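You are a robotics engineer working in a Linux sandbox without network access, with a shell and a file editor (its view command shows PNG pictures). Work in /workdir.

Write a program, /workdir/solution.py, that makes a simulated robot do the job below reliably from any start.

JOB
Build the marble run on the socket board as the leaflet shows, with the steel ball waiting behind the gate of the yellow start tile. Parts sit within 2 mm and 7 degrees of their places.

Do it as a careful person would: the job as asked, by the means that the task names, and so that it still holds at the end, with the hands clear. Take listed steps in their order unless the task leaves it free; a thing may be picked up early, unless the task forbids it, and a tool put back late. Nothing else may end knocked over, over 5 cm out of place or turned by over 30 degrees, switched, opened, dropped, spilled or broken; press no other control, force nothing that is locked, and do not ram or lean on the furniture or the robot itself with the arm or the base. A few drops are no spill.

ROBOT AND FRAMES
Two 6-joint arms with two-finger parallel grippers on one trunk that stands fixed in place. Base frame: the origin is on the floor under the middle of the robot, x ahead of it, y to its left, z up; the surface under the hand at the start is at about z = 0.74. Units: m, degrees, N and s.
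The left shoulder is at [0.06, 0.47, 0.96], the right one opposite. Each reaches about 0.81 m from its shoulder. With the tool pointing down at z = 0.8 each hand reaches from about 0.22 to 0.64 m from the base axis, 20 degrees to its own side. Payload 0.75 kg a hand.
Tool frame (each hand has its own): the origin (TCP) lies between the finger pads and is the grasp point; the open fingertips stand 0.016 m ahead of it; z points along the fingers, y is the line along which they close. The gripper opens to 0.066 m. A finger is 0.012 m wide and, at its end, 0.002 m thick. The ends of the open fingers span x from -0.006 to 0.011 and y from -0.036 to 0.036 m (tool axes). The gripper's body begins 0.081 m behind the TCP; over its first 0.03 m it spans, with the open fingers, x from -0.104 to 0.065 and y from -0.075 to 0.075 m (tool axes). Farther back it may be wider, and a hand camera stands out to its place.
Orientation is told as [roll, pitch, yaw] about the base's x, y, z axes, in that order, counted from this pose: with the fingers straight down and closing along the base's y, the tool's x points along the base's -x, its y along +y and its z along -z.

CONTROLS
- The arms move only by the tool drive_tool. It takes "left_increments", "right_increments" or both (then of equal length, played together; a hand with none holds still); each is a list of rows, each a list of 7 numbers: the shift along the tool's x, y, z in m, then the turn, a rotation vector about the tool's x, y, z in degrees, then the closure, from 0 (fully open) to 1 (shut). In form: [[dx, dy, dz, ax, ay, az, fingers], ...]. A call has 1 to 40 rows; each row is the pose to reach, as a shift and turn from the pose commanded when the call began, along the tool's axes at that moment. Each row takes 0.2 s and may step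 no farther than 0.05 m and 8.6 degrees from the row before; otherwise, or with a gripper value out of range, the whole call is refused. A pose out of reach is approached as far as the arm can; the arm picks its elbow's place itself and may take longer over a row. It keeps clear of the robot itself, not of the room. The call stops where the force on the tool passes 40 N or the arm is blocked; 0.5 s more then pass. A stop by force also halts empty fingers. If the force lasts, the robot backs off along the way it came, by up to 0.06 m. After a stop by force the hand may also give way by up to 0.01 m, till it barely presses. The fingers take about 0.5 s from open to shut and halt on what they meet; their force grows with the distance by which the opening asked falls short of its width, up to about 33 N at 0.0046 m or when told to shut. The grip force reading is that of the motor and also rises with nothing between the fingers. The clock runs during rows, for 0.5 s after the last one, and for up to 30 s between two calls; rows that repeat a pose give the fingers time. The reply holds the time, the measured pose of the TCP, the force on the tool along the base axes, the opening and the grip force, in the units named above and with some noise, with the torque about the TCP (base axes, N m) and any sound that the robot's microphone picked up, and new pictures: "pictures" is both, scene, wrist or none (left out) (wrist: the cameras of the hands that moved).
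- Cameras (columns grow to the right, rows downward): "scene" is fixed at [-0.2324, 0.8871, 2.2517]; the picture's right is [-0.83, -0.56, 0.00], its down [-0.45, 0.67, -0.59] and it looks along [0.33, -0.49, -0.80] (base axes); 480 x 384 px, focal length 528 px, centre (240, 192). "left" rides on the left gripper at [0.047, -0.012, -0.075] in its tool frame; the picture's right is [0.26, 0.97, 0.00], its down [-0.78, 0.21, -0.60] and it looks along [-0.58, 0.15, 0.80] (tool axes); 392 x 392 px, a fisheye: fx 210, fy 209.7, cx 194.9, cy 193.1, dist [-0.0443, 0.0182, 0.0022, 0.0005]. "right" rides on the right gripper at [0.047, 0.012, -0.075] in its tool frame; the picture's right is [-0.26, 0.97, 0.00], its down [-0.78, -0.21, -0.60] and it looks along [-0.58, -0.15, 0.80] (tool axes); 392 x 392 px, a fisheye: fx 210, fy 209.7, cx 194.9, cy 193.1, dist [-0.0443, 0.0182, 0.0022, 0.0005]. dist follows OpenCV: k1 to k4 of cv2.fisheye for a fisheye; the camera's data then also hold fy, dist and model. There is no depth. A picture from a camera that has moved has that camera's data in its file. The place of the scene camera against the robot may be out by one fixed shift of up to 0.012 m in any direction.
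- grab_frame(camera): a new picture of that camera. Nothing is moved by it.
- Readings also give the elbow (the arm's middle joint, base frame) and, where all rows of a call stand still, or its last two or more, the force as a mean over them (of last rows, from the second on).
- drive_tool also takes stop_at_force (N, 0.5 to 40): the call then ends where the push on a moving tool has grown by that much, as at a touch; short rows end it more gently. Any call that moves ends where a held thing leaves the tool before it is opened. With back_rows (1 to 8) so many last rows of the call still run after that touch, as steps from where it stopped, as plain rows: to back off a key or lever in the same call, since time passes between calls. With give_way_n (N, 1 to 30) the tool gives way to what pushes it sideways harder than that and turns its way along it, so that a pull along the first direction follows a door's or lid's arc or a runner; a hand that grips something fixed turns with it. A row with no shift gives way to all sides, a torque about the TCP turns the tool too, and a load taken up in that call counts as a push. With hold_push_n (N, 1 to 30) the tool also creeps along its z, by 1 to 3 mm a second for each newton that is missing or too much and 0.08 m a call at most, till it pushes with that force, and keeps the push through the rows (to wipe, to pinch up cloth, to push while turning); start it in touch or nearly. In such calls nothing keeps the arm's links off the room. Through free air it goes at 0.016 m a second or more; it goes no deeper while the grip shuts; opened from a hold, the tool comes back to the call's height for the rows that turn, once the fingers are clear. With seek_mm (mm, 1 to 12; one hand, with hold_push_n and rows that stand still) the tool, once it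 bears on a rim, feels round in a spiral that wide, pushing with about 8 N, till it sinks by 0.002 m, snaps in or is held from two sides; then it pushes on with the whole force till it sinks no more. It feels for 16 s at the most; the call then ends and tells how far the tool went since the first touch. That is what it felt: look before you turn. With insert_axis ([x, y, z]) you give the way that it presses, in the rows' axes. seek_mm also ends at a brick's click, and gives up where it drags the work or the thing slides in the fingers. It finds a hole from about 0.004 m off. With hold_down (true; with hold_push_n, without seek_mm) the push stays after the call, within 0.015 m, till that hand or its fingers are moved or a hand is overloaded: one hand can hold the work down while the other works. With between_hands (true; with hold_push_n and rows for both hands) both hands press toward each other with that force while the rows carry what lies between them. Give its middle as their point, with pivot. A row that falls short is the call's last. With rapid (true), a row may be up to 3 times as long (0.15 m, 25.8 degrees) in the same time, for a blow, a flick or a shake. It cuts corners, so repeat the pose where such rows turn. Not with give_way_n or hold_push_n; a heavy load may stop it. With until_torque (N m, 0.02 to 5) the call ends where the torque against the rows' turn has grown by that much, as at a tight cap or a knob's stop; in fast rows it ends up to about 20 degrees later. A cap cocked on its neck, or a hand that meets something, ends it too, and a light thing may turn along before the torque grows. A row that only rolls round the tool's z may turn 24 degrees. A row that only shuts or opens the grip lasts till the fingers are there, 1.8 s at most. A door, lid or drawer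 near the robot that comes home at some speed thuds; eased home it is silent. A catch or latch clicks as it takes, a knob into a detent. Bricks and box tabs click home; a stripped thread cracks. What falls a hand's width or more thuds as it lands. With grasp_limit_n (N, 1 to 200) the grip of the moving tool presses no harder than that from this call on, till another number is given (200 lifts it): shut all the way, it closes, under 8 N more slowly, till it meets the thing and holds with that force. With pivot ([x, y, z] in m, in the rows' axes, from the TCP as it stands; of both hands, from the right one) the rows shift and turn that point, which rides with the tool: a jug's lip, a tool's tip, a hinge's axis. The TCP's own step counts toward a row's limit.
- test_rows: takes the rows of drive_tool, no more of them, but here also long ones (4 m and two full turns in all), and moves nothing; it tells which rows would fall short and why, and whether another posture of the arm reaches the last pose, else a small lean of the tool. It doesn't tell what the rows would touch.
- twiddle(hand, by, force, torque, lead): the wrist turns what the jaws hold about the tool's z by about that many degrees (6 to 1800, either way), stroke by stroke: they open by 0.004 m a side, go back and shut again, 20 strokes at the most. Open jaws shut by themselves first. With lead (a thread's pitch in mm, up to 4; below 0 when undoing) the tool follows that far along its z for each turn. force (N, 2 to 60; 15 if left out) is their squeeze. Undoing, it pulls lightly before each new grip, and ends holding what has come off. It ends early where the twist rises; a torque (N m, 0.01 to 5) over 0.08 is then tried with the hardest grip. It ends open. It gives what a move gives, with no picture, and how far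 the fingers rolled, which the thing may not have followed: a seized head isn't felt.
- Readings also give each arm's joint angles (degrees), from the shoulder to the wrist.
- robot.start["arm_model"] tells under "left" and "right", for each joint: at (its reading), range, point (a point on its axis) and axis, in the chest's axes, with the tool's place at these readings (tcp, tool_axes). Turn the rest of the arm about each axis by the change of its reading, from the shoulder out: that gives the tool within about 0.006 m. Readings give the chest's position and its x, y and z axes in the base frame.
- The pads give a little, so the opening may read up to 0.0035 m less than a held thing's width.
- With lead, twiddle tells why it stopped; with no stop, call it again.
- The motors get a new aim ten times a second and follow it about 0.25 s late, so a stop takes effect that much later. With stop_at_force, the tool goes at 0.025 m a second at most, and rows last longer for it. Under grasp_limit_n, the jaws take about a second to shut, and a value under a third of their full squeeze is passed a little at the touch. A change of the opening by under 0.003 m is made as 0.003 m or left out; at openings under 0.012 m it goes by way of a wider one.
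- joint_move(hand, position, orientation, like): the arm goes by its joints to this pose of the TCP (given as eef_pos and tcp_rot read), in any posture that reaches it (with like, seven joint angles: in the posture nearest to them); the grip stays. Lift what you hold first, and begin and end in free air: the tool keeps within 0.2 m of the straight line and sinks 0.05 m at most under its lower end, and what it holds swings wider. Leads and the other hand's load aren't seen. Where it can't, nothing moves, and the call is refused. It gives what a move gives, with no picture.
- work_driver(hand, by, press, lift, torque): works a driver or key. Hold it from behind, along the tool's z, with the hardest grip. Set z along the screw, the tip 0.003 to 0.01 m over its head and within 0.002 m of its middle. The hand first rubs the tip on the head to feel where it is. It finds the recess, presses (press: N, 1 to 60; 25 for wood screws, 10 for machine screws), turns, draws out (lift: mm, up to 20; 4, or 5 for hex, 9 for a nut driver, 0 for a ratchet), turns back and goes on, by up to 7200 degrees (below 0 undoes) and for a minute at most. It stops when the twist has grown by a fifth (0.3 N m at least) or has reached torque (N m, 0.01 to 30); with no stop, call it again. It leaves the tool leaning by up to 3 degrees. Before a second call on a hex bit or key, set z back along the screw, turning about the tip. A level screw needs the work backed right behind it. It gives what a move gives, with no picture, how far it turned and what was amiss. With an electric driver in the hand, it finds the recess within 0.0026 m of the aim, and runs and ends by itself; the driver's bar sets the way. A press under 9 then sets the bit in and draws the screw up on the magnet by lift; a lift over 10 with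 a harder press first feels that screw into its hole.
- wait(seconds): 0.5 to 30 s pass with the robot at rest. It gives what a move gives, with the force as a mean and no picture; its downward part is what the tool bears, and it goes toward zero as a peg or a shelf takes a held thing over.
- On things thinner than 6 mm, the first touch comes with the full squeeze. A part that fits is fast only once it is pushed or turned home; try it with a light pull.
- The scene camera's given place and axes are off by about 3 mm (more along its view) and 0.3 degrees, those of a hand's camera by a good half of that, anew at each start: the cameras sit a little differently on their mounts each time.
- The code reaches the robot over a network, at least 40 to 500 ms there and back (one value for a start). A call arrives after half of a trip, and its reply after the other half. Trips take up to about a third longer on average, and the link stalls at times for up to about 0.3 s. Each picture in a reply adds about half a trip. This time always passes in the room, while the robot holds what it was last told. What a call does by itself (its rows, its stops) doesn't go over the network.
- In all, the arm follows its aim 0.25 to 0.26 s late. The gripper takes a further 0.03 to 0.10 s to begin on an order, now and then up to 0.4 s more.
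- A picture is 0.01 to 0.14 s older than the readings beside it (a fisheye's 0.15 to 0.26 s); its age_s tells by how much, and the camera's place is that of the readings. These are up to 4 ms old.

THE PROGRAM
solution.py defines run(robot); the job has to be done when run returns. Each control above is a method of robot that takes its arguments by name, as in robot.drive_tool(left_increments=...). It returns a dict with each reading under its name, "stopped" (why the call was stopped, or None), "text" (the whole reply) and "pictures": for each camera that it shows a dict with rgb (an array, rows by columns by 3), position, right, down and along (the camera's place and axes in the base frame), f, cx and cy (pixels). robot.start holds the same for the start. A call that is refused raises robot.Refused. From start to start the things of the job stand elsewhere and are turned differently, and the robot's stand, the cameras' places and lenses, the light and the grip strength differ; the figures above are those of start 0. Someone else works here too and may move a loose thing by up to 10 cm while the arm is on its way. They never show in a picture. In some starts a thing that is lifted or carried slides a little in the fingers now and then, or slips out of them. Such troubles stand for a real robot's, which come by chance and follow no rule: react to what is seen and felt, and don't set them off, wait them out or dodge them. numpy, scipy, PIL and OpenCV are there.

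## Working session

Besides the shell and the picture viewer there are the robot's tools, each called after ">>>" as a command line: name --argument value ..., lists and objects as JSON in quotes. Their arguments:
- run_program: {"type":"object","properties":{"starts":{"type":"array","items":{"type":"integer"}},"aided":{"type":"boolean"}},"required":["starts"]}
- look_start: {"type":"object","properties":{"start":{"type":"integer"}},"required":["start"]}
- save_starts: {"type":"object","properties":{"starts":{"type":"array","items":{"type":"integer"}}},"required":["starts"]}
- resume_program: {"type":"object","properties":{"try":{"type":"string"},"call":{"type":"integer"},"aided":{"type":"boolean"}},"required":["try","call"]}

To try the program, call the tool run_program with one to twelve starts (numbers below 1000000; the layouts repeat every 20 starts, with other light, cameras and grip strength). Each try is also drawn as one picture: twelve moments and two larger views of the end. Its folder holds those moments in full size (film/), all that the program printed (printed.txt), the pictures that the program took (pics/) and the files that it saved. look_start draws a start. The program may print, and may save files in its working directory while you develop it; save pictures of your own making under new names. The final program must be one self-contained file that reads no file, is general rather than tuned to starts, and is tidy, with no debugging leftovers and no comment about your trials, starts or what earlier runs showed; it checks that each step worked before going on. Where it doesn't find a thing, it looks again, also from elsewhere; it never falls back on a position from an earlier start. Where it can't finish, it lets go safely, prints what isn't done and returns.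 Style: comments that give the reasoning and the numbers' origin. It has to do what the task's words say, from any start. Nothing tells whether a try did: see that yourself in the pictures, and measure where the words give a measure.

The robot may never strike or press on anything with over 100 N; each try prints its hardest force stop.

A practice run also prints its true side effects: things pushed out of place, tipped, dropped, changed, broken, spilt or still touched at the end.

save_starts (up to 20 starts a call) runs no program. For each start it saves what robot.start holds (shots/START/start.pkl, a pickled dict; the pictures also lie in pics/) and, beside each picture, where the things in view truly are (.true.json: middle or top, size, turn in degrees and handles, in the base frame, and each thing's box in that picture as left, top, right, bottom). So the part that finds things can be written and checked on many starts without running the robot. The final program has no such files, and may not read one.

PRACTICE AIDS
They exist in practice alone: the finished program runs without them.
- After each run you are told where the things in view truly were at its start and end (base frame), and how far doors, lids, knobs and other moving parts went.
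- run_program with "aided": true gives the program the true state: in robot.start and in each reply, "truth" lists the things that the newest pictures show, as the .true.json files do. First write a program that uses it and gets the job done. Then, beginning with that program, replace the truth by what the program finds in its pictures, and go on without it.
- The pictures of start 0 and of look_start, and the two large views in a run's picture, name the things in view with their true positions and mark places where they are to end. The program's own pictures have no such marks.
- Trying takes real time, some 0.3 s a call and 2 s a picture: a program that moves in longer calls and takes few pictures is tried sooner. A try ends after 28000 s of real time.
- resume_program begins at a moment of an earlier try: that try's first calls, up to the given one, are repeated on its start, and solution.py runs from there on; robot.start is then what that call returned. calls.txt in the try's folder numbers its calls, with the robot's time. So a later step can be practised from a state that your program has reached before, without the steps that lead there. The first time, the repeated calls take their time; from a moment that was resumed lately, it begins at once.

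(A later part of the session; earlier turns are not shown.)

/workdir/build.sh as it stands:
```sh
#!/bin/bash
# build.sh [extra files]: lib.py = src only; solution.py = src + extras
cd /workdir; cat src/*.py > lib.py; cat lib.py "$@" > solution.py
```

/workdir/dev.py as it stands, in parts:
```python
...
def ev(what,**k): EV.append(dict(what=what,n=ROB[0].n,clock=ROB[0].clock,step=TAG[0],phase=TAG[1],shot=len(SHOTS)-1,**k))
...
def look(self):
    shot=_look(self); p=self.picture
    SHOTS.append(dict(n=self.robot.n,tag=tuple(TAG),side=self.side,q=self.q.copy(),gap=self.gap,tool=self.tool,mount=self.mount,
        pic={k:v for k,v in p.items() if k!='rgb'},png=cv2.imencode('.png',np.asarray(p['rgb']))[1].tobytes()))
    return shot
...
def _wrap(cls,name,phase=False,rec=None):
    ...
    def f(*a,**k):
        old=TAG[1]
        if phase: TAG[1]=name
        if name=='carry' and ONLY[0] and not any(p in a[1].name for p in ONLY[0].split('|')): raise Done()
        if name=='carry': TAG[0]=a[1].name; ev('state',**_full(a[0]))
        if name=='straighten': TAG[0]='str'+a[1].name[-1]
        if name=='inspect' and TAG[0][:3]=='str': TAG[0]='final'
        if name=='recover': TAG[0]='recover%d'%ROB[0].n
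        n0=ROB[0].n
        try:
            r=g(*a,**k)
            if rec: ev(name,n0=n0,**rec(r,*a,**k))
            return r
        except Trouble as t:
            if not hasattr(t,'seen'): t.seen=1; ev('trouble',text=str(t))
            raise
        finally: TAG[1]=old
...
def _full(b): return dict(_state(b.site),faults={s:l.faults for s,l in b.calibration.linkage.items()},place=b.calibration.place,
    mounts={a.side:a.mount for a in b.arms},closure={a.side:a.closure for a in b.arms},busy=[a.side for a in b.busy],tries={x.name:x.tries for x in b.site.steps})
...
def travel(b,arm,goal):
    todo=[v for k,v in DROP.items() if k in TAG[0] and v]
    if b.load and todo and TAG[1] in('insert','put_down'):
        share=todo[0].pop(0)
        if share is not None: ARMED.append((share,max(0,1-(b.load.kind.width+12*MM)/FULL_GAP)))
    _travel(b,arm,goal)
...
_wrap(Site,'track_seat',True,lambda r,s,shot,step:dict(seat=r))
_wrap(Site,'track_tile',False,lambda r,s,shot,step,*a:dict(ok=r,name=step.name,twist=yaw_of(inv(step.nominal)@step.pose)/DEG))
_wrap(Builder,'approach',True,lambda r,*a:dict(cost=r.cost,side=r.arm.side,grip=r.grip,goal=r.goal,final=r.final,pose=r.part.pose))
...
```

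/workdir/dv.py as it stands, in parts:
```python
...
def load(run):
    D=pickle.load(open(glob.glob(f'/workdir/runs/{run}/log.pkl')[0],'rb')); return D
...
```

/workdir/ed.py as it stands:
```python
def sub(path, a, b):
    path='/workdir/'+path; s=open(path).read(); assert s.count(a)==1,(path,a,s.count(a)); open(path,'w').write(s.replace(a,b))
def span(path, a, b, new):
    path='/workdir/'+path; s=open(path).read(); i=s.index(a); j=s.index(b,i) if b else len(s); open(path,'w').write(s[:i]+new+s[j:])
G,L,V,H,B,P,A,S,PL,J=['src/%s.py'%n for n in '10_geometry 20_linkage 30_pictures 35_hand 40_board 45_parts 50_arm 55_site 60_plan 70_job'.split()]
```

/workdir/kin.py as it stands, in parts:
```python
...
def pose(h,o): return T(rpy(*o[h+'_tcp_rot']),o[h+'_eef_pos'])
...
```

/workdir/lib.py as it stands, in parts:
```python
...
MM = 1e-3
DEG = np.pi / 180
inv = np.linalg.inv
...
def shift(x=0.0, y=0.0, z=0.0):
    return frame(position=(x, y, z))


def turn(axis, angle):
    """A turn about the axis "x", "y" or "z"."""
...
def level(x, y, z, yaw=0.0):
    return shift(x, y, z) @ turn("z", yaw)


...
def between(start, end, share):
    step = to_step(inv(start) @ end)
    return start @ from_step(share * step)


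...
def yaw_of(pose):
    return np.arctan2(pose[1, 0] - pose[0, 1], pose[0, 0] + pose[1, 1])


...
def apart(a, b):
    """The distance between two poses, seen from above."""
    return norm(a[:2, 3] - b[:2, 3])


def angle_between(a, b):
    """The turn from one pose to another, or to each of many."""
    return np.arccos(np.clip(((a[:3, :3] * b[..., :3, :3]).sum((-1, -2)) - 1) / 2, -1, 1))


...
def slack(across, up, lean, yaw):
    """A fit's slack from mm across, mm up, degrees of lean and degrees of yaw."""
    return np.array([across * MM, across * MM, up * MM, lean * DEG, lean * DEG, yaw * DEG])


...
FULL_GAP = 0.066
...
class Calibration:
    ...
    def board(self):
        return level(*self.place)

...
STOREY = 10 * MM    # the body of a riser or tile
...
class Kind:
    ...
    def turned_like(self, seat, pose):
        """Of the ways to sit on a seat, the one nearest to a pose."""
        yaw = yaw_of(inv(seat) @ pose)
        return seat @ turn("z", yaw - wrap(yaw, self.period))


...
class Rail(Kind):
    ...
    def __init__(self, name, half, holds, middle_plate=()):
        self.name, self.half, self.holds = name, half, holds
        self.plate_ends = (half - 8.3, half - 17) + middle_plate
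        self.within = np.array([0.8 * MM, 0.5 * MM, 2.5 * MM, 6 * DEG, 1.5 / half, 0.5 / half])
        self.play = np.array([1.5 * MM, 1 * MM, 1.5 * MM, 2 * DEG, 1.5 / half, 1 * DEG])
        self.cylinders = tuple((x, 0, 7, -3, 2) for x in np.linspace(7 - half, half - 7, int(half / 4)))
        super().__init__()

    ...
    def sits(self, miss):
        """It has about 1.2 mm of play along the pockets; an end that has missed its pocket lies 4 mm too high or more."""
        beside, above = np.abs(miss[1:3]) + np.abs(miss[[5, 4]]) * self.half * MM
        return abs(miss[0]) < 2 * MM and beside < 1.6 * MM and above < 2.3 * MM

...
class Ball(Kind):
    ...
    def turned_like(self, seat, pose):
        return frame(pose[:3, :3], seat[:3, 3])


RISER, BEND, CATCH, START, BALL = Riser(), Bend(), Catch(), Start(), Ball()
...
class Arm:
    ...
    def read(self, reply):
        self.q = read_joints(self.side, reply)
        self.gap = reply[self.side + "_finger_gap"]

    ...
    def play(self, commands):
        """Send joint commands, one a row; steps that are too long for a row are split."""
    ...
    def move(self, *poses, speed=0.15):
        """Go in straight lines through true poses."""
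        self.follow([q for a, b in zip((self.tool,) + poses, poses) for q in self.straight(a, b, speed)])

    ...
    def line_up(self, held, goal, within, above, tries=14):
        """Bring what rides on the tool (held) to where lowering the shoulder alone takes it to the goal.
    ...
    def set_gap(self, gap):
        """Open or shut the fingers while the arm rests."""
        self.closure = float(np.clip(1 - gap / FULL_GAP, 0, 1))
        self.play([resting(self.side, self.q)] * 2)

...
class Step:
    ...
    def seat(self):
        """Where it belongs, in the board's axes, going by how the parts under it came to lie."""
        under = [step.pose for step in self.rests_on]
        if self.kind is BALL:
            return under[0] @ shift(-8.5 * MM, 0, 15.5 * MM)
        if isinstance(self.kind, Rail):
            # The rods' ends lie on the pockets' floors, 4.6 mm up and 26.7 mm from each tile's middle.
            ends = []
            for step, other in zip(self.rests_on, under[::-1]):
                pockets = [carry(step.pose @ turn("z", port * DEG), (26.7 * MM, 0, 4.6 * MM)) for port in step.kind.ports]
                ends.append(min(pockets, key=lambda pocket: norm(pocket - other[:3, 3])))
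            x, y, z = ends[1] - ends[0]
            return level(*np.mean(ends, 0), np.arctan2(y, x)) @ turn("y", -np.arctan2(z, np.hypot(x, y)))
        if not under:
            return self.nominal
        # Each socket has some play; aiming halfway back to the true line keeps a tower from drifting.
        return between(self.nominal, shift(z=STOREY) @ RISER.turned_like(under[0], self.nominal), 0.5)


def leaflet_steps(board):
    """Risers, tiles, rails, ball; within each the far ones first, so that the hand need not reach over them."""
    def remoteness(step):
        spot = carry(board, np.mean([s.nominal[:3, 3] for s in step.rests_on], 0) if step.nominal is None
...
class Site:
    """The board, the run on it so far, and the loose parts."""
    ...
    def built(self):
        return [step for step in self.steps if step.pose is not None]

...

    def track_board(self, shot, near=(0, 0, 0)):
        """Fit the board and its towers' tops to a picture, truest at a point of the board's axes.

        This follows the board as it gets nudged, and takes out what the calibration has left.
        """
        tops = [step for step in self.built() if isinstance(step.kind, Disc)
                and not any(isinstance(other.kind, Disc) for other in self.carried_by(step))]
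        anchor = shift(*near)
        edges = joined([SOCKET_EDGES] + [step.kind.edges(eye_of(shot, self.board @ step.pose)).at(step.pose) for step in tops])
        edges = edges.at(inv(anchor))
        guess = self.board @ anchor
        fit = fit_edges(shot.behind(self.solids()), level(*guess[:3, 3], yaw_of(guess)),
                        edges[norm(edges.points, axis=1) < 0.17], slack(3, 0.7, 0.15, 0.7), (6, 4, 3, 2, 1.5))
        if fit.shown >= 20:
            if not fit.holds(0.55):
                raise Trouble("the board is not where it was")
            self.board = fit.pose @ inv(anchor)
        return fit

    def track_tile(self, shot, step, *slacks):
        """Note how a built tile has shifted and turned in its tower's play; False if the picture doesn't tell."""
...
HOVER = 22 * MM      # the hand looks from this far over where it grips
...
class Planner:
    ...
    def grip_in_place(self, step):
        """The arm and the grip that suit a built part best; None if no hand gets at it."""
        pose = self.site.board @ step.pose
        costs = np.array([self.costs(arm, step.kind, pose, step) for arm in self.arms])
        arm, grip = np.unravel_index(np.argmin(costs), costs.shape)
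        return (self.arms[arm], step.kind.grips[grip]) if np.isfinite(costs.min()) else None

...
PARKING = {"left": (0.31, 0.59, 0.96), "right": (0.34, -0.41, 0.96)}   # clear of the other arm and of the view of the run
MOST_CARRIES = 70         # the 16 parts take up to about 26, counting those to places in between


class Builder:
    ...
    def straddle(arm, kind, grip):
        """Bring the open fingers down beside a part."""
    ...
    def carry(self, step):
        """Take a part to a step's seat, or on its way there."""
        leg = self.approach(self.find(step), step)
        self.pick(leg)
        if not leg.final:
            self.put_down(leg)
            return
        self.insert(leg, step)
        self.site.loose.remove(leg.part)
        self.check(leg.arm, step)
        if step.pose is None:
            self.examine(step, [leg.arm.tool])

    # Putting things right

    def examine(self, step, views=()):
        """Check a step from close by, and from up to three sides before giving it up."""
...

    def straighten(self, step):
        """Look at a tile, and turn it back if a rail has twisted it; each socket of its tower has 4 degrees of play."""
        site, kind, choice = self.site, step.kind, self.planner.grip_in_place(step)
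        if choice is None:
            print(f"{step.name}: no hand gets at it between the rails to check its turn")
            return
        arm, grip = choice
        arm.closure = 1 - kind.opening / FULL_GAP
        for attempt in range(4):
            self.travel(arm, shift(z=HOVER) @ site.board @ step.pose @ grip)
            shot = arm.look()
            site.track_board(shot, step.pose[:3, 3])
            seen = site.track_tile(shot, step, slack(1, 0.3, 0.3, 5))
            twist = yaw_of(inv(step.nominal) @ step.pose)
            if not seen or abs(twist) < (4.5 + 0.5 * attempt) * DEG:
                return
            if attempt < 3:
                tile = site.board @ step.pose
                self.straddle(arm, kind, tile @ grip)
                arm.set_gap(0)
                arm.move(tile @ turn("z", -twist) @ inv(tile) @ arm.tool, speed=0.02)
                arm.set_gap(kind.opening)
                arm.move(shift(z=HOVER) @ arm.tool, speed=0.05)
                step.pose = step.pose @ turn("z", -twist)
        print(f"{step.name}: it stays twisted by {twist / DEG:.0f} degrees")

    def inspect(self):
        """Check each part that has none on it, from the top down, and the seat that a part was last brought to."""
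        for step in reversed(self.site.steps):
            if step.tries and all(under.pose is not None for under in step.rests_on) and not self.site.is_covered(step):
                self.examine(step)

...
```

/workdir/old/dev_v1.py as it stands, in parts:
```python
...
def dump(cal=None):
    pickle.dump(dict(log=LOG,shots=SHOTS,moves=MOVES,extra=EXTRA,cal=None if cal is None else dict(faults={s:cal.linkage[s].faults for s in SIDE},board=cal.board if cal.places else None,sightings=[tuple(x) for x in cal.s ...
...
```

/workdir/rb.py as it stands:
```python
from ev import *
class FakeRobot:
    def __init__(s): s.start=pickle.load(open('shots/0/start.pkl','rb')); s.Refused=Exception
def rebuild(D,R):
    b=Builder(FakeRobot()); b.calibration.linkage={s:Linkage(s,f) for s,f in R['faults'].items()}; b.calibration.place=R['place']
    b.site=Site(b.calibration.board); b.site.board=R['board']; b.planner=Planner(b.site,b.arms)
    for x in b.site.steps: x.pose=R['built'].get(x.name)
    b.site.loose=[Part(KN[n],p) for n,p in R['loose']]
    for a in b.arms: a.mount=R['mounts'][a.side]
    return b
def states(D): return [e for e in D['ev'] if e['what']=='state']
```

```bash
cd /workdir && export OMP_NUM_THREADS=1 OPENBLAS_NUM_THREADS=1; cat > t60.py <<'EOF'
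# rails: along-miss just before letting go, and as seen afterwards
from rb import *
import glob
S=Site(level(0.5,0,0.756,-90*DEG)); nom={}
for x in S.steps: x.pose=x.nominal if x.nominal is not None else x.seat(); nom[x.name]=x.pose
R=[]
for r in sorted(sum([glob.glob(f'runs/{p}*') for p in sys.argv[1].split(',')],[])):
    D=load(r[5:]); seat=board=f=None; by={}
    for e in D['ev']:
        if e['what']=='track_board': board=e['board']
        if e['what']=='locate' and 'rail' in e['kind']: f=e['fit'][0]
        if e['what']=='track_seat': seat=e['seat']
        if e['what']=='set_gap' and e['phase']=='insert' and 'rail' in e['step']:
            t=inv(seat)@e['tool']; p=inv(seat)@f
            by[e['step']]=dict(pre=p[:3,3]/MM,roll=np.degrees(np.arcsin(p[1,2])),tilt=np.degrees(np.arcsin(t[0,2])),cam=-np.sign(t[0,0])*-1,post=[],run=r[-3:],n=e['step'][-6:],off=(inv(board@nom[e['step']])@seat)[:3,3]/MM)
        if e['what']=='check' and e['name'] in by and np.isfinite(e['miss'][0]): by[e['name']]['post'].append((inv(seat)@f)[:3,3]/MM)
    R+=[v for v in by.values() if v['post']]
pickle.dump(R,open('r1.pkl','wb'))
EOF
timeout 500 python3 t60.py 029,031,033,038; python3 - <<'EOF'
import pickle,numpy as np
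R=pickle.load(open('/workdir/r1.pkl','rb'))
np.set_printoptions(precision=2,suppress=True)
for name,sel in (('all',lambda v:1),('12',lambda v:v['n'][0]=='1'),('23 flat',lambda v:v['n'][0]=='2' and abs(v['roll'])<10),('23 rolled',lambda v:v['n'][0]=='2' and abs(v['roll'])>=10),('34',lambda v:v['n'][0]=='3'),('short rolled',lambda v:v['n'][0]!='2' and abs(v['roll'])>=10)):
    V=[v for v in R if sel(v)]; pre=np.array([v['pre'][0] for v in V]); post=np.array([np.mean([p[0] for p in v['post']]) for v in V]); p0=np.array([v['post'][0][0] for v in V]); p1=np.array([v['post'][-1][0] for v in V])
    X=np.c_[np.ones(len(V)),pre,[v['tilt']/30 for v in V],[v['cam'] for v in V],[v['pre'][2]-4 for v in V]]
    c=np.linalg.lstsq(X,post,rcond=None)[0]
    print('%-12s n=%d pre %.2f±%.2f post %.2f±%.2f diff %.2f±%.2f first-last %.2f'%(name,len(V),pre.mean(),pre.std(),post.mean(),post.std(),(post-pre).mean(),(post-pre).std(),(p0-p1).std()),'coef(1,pre,tilt,cam,z)',c,'res %.2f'%(post-X@c).std())
for v in R:
    post=np.mean([p[0] for p in v['post']])
    if abs(post)>1.25: print(v['run'],v['n'],'pre',v['pre'],'roll %.0f tilt %.0f cam %d'%(v['roll'],v['tilt'],v['cam']),'post %.1f'%post)
EOF
```

```text
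all          n=131 pre -0.76±0.69 post -0.22±0.69 diff 0.54±0.48 first-last 0.51 coef(1,pre,tilt,cam,z) [ 0.35  0.77  0.12 -0.04  0.08] res 0.44
12           n=43 pre -1.04±0.68 post -0.30±0.64 diff 0.74±0.39 first-last 0.65 coef(1,pre,tilt,cam,z) [ 0.46  0.69 -0.02  0.08  0.16] res 0.30
23 flat      n=25 pre -0.79±0.62 post -0.25±0.62 diff 0.54±0.41 first-last 0.39 coef(1,pre,tilt,cam,z) [ 0.35  0.83  0.19 -0.08  0.1 ] res 0.37
23 rolled    n=19 pre -0.59±0.64 post -0.44±0.68 diff 0.15±0.50 first-last 0.51 coef(1,pre,tilt,cam,z) [ 0.    0.82  0.04 -0.09  0.12] res 0.46
34           n=44 pre -0.55±0.66 post -0.02±0.71 diff 0.53±0.49 first-last 0.27 coef(1,pre,tilt,cam,z) [ 0.32  0.8  -0.31  0.13  0.  ] res 0.46
short rolled n=0 pre nan±nan post nan±nan diff nan±nan first-last nan coef(1,pre,tilt,cam,z) [0. 0. 0. 0. 0.] res nan
140 1 to 2 pre [-2.01 -0.3   3.26] roll 0 tilt 6 cam -1 post -1.3
142 2 to 3 pre [-1.53 -0.69  4.23] roll -30 tilt -17 cam -1 post -1.5
147 2 to 3 pre [-1.59 -0.31  6.28] roll -18 tilt -25 cam -1 post -1.4
154 3 to 4 pre [-0.11  0.17  3.45] roll -0 tilt -5 cam 1 post 1.5
171 2 to 3 pre [-2.12  0.43  3.36] roll -3 tilt -20 cam -1 post -1.8
173 1 to 2 pre [-2.37 -0.37  3.24] roll 3 tilt 0 cam -1 post -1.8
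194 2 to 3 pre [-0.74 -0.98  3.38] roll -33 tilt -13 cam 1 post -1.7
203 2 to 3 pre [-1.55 -0.57  4.86] roll -18 tilt 29 cam 1 post -1.4
210 3 to 4 pre [-1.46  0.4   5.62] roll 0 tilt -6 cam 1 post -2.0
211 1 to 2 pre [-2.12 -0.22  3.36] roll 0 tilt 1 cam -1 post -1.4
213 1 to 2 pre [-1.98 -0.31  1.92] roll 0 tilt 3 cam -1 post -1.6
213 3 to 4 pre [-1.7   0.19  5.33] roll -1 tilt 2 cam 1 post -1.3<stdin>:8: RuntimeWarning: Mean of empty slice.
numpy/_core/_methods.py:144: RuntimeWarning: invalid value encountered in scalar divide
  ret = ret.dtype.type(ret / rcount)
numpy/_core/_methods.py:222: RuntimeWarning: Degrees of freedom <= 0 for slice
  ret = _var(a, axis=axis, dtype=dtype, out=out, ddof=ddof,
numpy/_core/_methods.py:180: RuntimeWarning: invalid value encountered in divide
  arrmean = um.true_divide(arrmean, div, out=arrmean,
numpy/_core/_methods.py:214: RuntimeWarning: invalid value encountered in scalar divide
  ret = ret.dtype.type(ret / rcount)
```

```bash
cd /workdir && export OMP_NUM_THREADS=1 OPENBLAS_NUM_THREADS=1; cp -r src old/src_038; python3 - <<'EOF'
from ed import *
sub(P,'''np.array([0.8 * MM, 0.5 * MM, 2.5 * MM, 6 * DEG, 1.5 / half, 0.5 / half])''','''np.array([0.45 * MM, 0.5 * MM, 2.5 * MM, 6 * DEG, 1.5 / half, 0.5 / half])''')
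sub(P,'''        """It has about 1.2 mm of play along the pockets; an end that has missed its pocket lies 4 mm too high or more."""''',
'''        """Its 2 mm of play along the pockets is all that the job allows, so less is taken.

        An end that has missed its pocket lies 4 mm too high or more.
        """''')
sub(P,'''abs(miss[0]) < 2 * MM and beside''','''abs(miss[0]) < 1.5 * MM and beside''')
sub(S,'''        """Where it belongs, in the board's axes, going by how the parts under it came to lie."""
''','''        """Where it belongs, in the board's axes, going by how the parts under it came to lie.

        Where it has play, the aim is halfway back to the leaflet's place, so that the run does not drift.
        """
''')
sub(S,'''            return level(*np.mean(ends, 0), np.arctan2(y, x)) @ turn("y", -np.arctan2(z, np.hypot(x, y)))
''','''            seat = level(*np.mean(ends, 0), np.arctan2(y, x)) @ turn("y", -np.arctan2(z, np.hypot(x, y)))
            back = np.mean([step.nominal[:2, 3] for step in self.rests_on], 0) - seat[:2, 3]
            return seat @ shift(x=back @ seat[:2, 0] / 2)
''')
sub(S,'''        # Each socket has some play; aiming halfway back to the true line keeps a tower from drifting.
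        return between(self.nominal, shift(z=STOREY) @ RISER.turned_like(under[0], self.nominal), 0.5)
''','''        return between(self.nominal, shift(z=STOREY) @ RISER.turned_like(under[0], self.nominal), 0.5)

    def stray(self):
        """How far a built tile is from the leaflet's place, as a share of the 2 mm or the 7 degrees that the job allows."""
        return max(apart(self.pose, self.nominal) / (2 * MM), angle_between(self.pose, self.nominal) / (7 * DEG))
''')
sub(S,'''    def track_board(self, shot, near=(0, 0, 0)):
        """Fit the board and its towers' tops to a picture, truest at a point of the board's axes.''','''    def track_board(self, shot, near=(0, 0, 0), but=None):
        """Fit the board and its towers' tops (but one) to a picture, truest at a point of the board's axes.''')
sub(S,'''        tops = [step for step in self.built() if isinstance(step.kind, Disc)
''','''        tops = [step for step in self.built() if isinstance(step.kind, Disc) and step is not but
''')
span(J,'''    def straighten(self, step):''','''    def inspect(self):''','''    def straighten(self, step):
        """Look at a tile and set it right if need be: each socket of its tower has 0.5 mm and 4 degrees of play."""
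        site, kind, choice = self.site, step.kind, self.planner.grip_in_place(step)
        if choice is None:
            print(f"{step.name}: no hand gets at it to set it right")
            return
        arm, grip = choice
        arm.closure = 1 - kind.opening / FULL_GAP
        for attempt in range(4):
            self.travel(arm, shift(z=HOVER) @ site.board @ step.pose @ grip)
            shot = arm.look()
            site.track_board(shot, step.pose[:3, 3], but=step)
            if not site.track_tile(shot, step, slack(1, 0.3, 0.3, 5)) or step.stray() < MOST_STRAY + 0.07 * attempt:
                return
            if attempt < 3:
                tile, goal = site.board @ step.pose, site.board @ step.nominal
                self.straddle(arm, kind, tile @ grip)
                held = inv(arm.tool) @ tile
                held[1, 3] = 0   # the fingers centre it as they shut
                arm.set_gap(0)
                arm.move(goal @ inv(held), speed=0.02)
                arm.line_up(held, goal, slack(0.35, 1, 1.5, 1.2), 0, tries=5)
                arm.set_gap(kind.opening)
                arm.move(shift(z=HOVER) @ arm.tool, speed=0.05)
                step.pose = step.nominal
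        print(f"{step.name}: it stays off its place by {step.stray():.0%} of what is allowed")

''')
sub(J,'''            self.examine(step, [leg.arm.tool])
''','''            self.examine(step, [leg.arm.tool])
        if step.pose is not None and isinstance(step.kind, Tile) and step.stray() > MOST_STRAY:
            self.straighten(step)
''')
sub(J,'''counting those to places in between
''','''counting those to places in between
MOST_STRAY = 0.6          # of the job's 2 mm and 7 degrees; the rest is for the pictures' error and the rails
''')
s=open('dev.py').read()
s=s.replace("twist=yaw_of(inv(step.nominal)@step.pose)/DEG))","twist=yaw_of(inv(step.nominal)@step.pose)/DEG,off=(inv(step.nominal)@step.pose)[:2,3]/MM))")
s=s.replace("if name=='straighten': TAG[0]='str'+a[1].name[-1]","if name=='straighten': TAG[0]='str'+a[1].name[-1]; ev('state',**_full(a[0]))")
open('dev.py','w').write(s)
EOF
./build.sh dev.py; cat rb.py | head -40; grep -n "twist" ev.py
```

```text
from ev import *
class FakeRobot:
    def __init__(s): s.start=pickle.load(open('shots/0/start.pkl','rb')); s.Refused=Exception
def rebuild(D,R):
    b=Builder(FakeRobot()); b.calibration.linkage={s:Linkage(s,f) for s,f in R['faults'].items()}; b.calibration.place=R['place']
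    b.site=Site(b.calibration.board); b.site.board=R['board']; b.planner=Planner(b.site,b.arms)
    for x in b.site.steps: x.pose=R['built'].get(x.name)
    b.site.loose=[Part(KN[n],p) for n,p in R['loose']]
    for a in b.arms: a.mount=R['mounts'][a.side]
    return b
def states(D): return [e for e in D['ev'] if e['what']=='state']
28:        elif w=='track_tile' and e['phase']=='straighten': s.append('%+.1f%s'%(e['twist'],'' if e['ok'] else '?'))
```

```bash
cd /workdir && ls && diff -r old/src_038 src; wc -l src/*
```

```text
X.pkl
a1.py
a2.py
a3.py
a4.py
a5.py
a6.py
a7.py
build.sh
c8.py
cal0.pkl
dev.py
dv.py
e1.py
e2.py
ed.py
ev.py
geo.py
kin.py
lib.py
m1.py
m2.py
m3.py
m4.py
m5.py
mont.py
mv.py
o1.txt
o2.txt
old
p1.py
pics
plan_after.txt
plan_before.txt
r1.pkl
r2.pkl
r_ACD.pkl
r_ACD3.pkl
r_ACDany.pkl
r_ACDany3.pkl
r_AD.pkl
r_ADany3.pkl
r_mid3.pkl
r_old.pkl
r_old3.pkl
rails.pkl
rb.py
res.py
resume.py
runs
shots
solution.py
src
start0
t1.py
t10.py
t11.py
t12.py
t13.py
t14.py
t15.py
t16.py
t17.py
t18.py
t19.py
t2.py
t20.py
t21.py
t22.py
t23.py
t24.py
t25.py
t26.py
t27.py
t28.py
t29.py
t3.py
t30.py
t31.py
t32.py
t33.py
t34.py
t35.py
t36.py
t37.py
t38.py
t39.py
t4.py
t40.py
t41.py
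t42.py
t43.py
t44.py
t45.py
t46.py
t47.py
t48.py
t49.py
t5.py
t50.py
t51.py
t52.py
t53.py
t54.py
t55.py
t56.py
t57.py
t58.py
t59.py
t6.py
t60.py
t7.py
t8.py
t9.py
v
vis.py
x3.py
x4.py
xlib.py
diff -r old/src_038/45_parts.py src/45_parts.py
246c246
<         self.within = np.array([0.8 * MM, 0.5 * MM, 2.5 * MM, 6 * DEG, 1.5 / half, 0.5 / half])
---
>         self.within = np.array([0.45 * MM, 0.5 * MM, 2.5 * MM, 6 * DEG, 1.5 / half, 0.5 / half])
270c270,273
<         """It has about 1.2 mm of play along the pockets; an end that has missed its pocket lies 4 mm too high or more."""
---
>         """Its 2 mm of play along the pockets is all that the job allows, so less is taken.
> 
>         An end that has missed its pocket lies 4 mm too high or more.
>         """
272c275
<         return abs(miss[0]) < 2 * MM and beside < 1.6 * MM and above < 2.3 * MM
---
>         return abs(miss[0]) < 1.5 * MM and beside < 1.6 * MM and above < 2.3 * MM
diff -r old/src_038/55_site.py src/55_site.py
21c21,24
<         """Where it belongs, in the board's axes, going by how the parts under it came to lie."""
---
>         """Where it belongs, in the board's axes, going by how the parts under it came to lie.
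> 
>         Where it has play, the aim is halfway back to the leaflet's place, so that the run does not drift.
>         """
32c35,37
<             return level(*np.mean(ends, 0), np.arctan2(y, x)) @ turn("y", -np.arctan2(z, np.hypot(x, y)))
---
>             seat = level(*np.mean(ends, 0), np.arctan2(y, x)) @ turn("y", -np.arctan2(z, np.hypot(x, y)))
>             back = np.mean([step.nominal[:2, 3] for step in self.rests_on], 0) - seat[:2, 3]
>             return seat @ shift(x=back @ seat[:2, 0] / 2)
35d39
<         # Each socket has some play; aiming halfway back to the true line keeps a tower from drifting.
37a42,45
>     def stray(self):
>         """How far a built tile is from the leaflet's place, as a share of the 2 mm or the 7 degrees that the job allows."""
>         return max(apart(self.pose, self.nominal) / (2 * MM), angle_between(self.pose, self.nominal) / (7 * DEG))
> 
120,121c128,129
<     def track_board(self, shot, near=(0, 0, 0)):
<         """Fit the board and its towers' tops to a picture, truest at a point of the board's axes.
---
>     def track_board(self, shot, near=(0, 0, 0), but=None):
>         """Fit the board and its towers' tops (but one) to a picture, truest at a point of the board's axes.
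125c133
<         tops = [step for step in self.built() if isinstance(step.kind, Disc)
---
>         tops = [step for step in self.built() if isinstance(step.kind, Disc) and step is not but
diff -r old/src_038/70_job.py src/70_job.py
7a8
> MOST_STRAY = 0.6          # of the job's 2 mm and 7 degrees; the rest is for the pictures' error and the rails
321a323,324
>         if step.pose is not None and isinstance(step.kind, Tile) and step.stray() > MOST_STRAY:
>             self.straighten(step)
338c341
<         """Look at a tile, and turn it back if a rail has twisted it; each socket of its tower has 4 degrees of play."""
---
>         """Look at a tile and set it right if need be: each socket of its tower has 0.5 mm and 4 degrees of play."""
341c344
<             print(f"{step.name}: no hand gets at it between the rails to check its turn")
---
>             print(f"{step.name}: no hand gets at it to set it right")
348,351c351,352
<             site.track_board(shot, step.pose[:3, 3])
<             seen = site.track_tile(shot, step, slack(1, 0.3, 0.3, 5))
<             twist = yaw_of(inv(step.nominal) @ step.pose)
<             if not seen or abs(twist) < (4.5 + 0.5 * attempt) * DEG:
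---
>             site.track_board(shot, step.pose[:3, 3], but=step)
>             if not site.track_tile(shot, step, slack(1, 0.3, 0.3, 5)) or step.stray() < MOST_STRAY + 0.07 * attempt:
354c355
<                 tile = site.board @ step.pose
---
>                 tile, goal = site.board @ step.pose, site.board @ step.nominal
355a357,358
>                 held = inv(arm.tool) @ tile
>                 held[1, 3] = 0   # the fingers centre it as they shut
357c360,361
<                 arm.move(tile @ turn("z", -twist) @ inv(tile) @ arm.tool, speed=0.02)
---
>                 arm.move(goal @ inv(held), speed=0.02)
>                 arm.line_up(held, goal, slack(0.35, 1, 1.5, 1.2), 0, tries=5)
360,361c364,365
<                 step.pose = step.pose @ turn("z", -twist)
<         print(f"{step.name}: it stays twisted by {twist / DEG:.0f} degrees")
---
>                 step.pose = step.nominal
>         print(f"{step.name}: it stays off its place by {step.stray():.0%} of what is allowed")
   122 src/10_geometry.py
   113 src/20_linkage.py
   226 src/30_pictures.py
    85 src/35_hand.py
   110 src/40_board.py
   460 src/45_parts.py
   184 src/50_arm.py
   201 src/55_site.py
   106 src/60_plan.py
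   454 src/70_job.py
  2061 total
```

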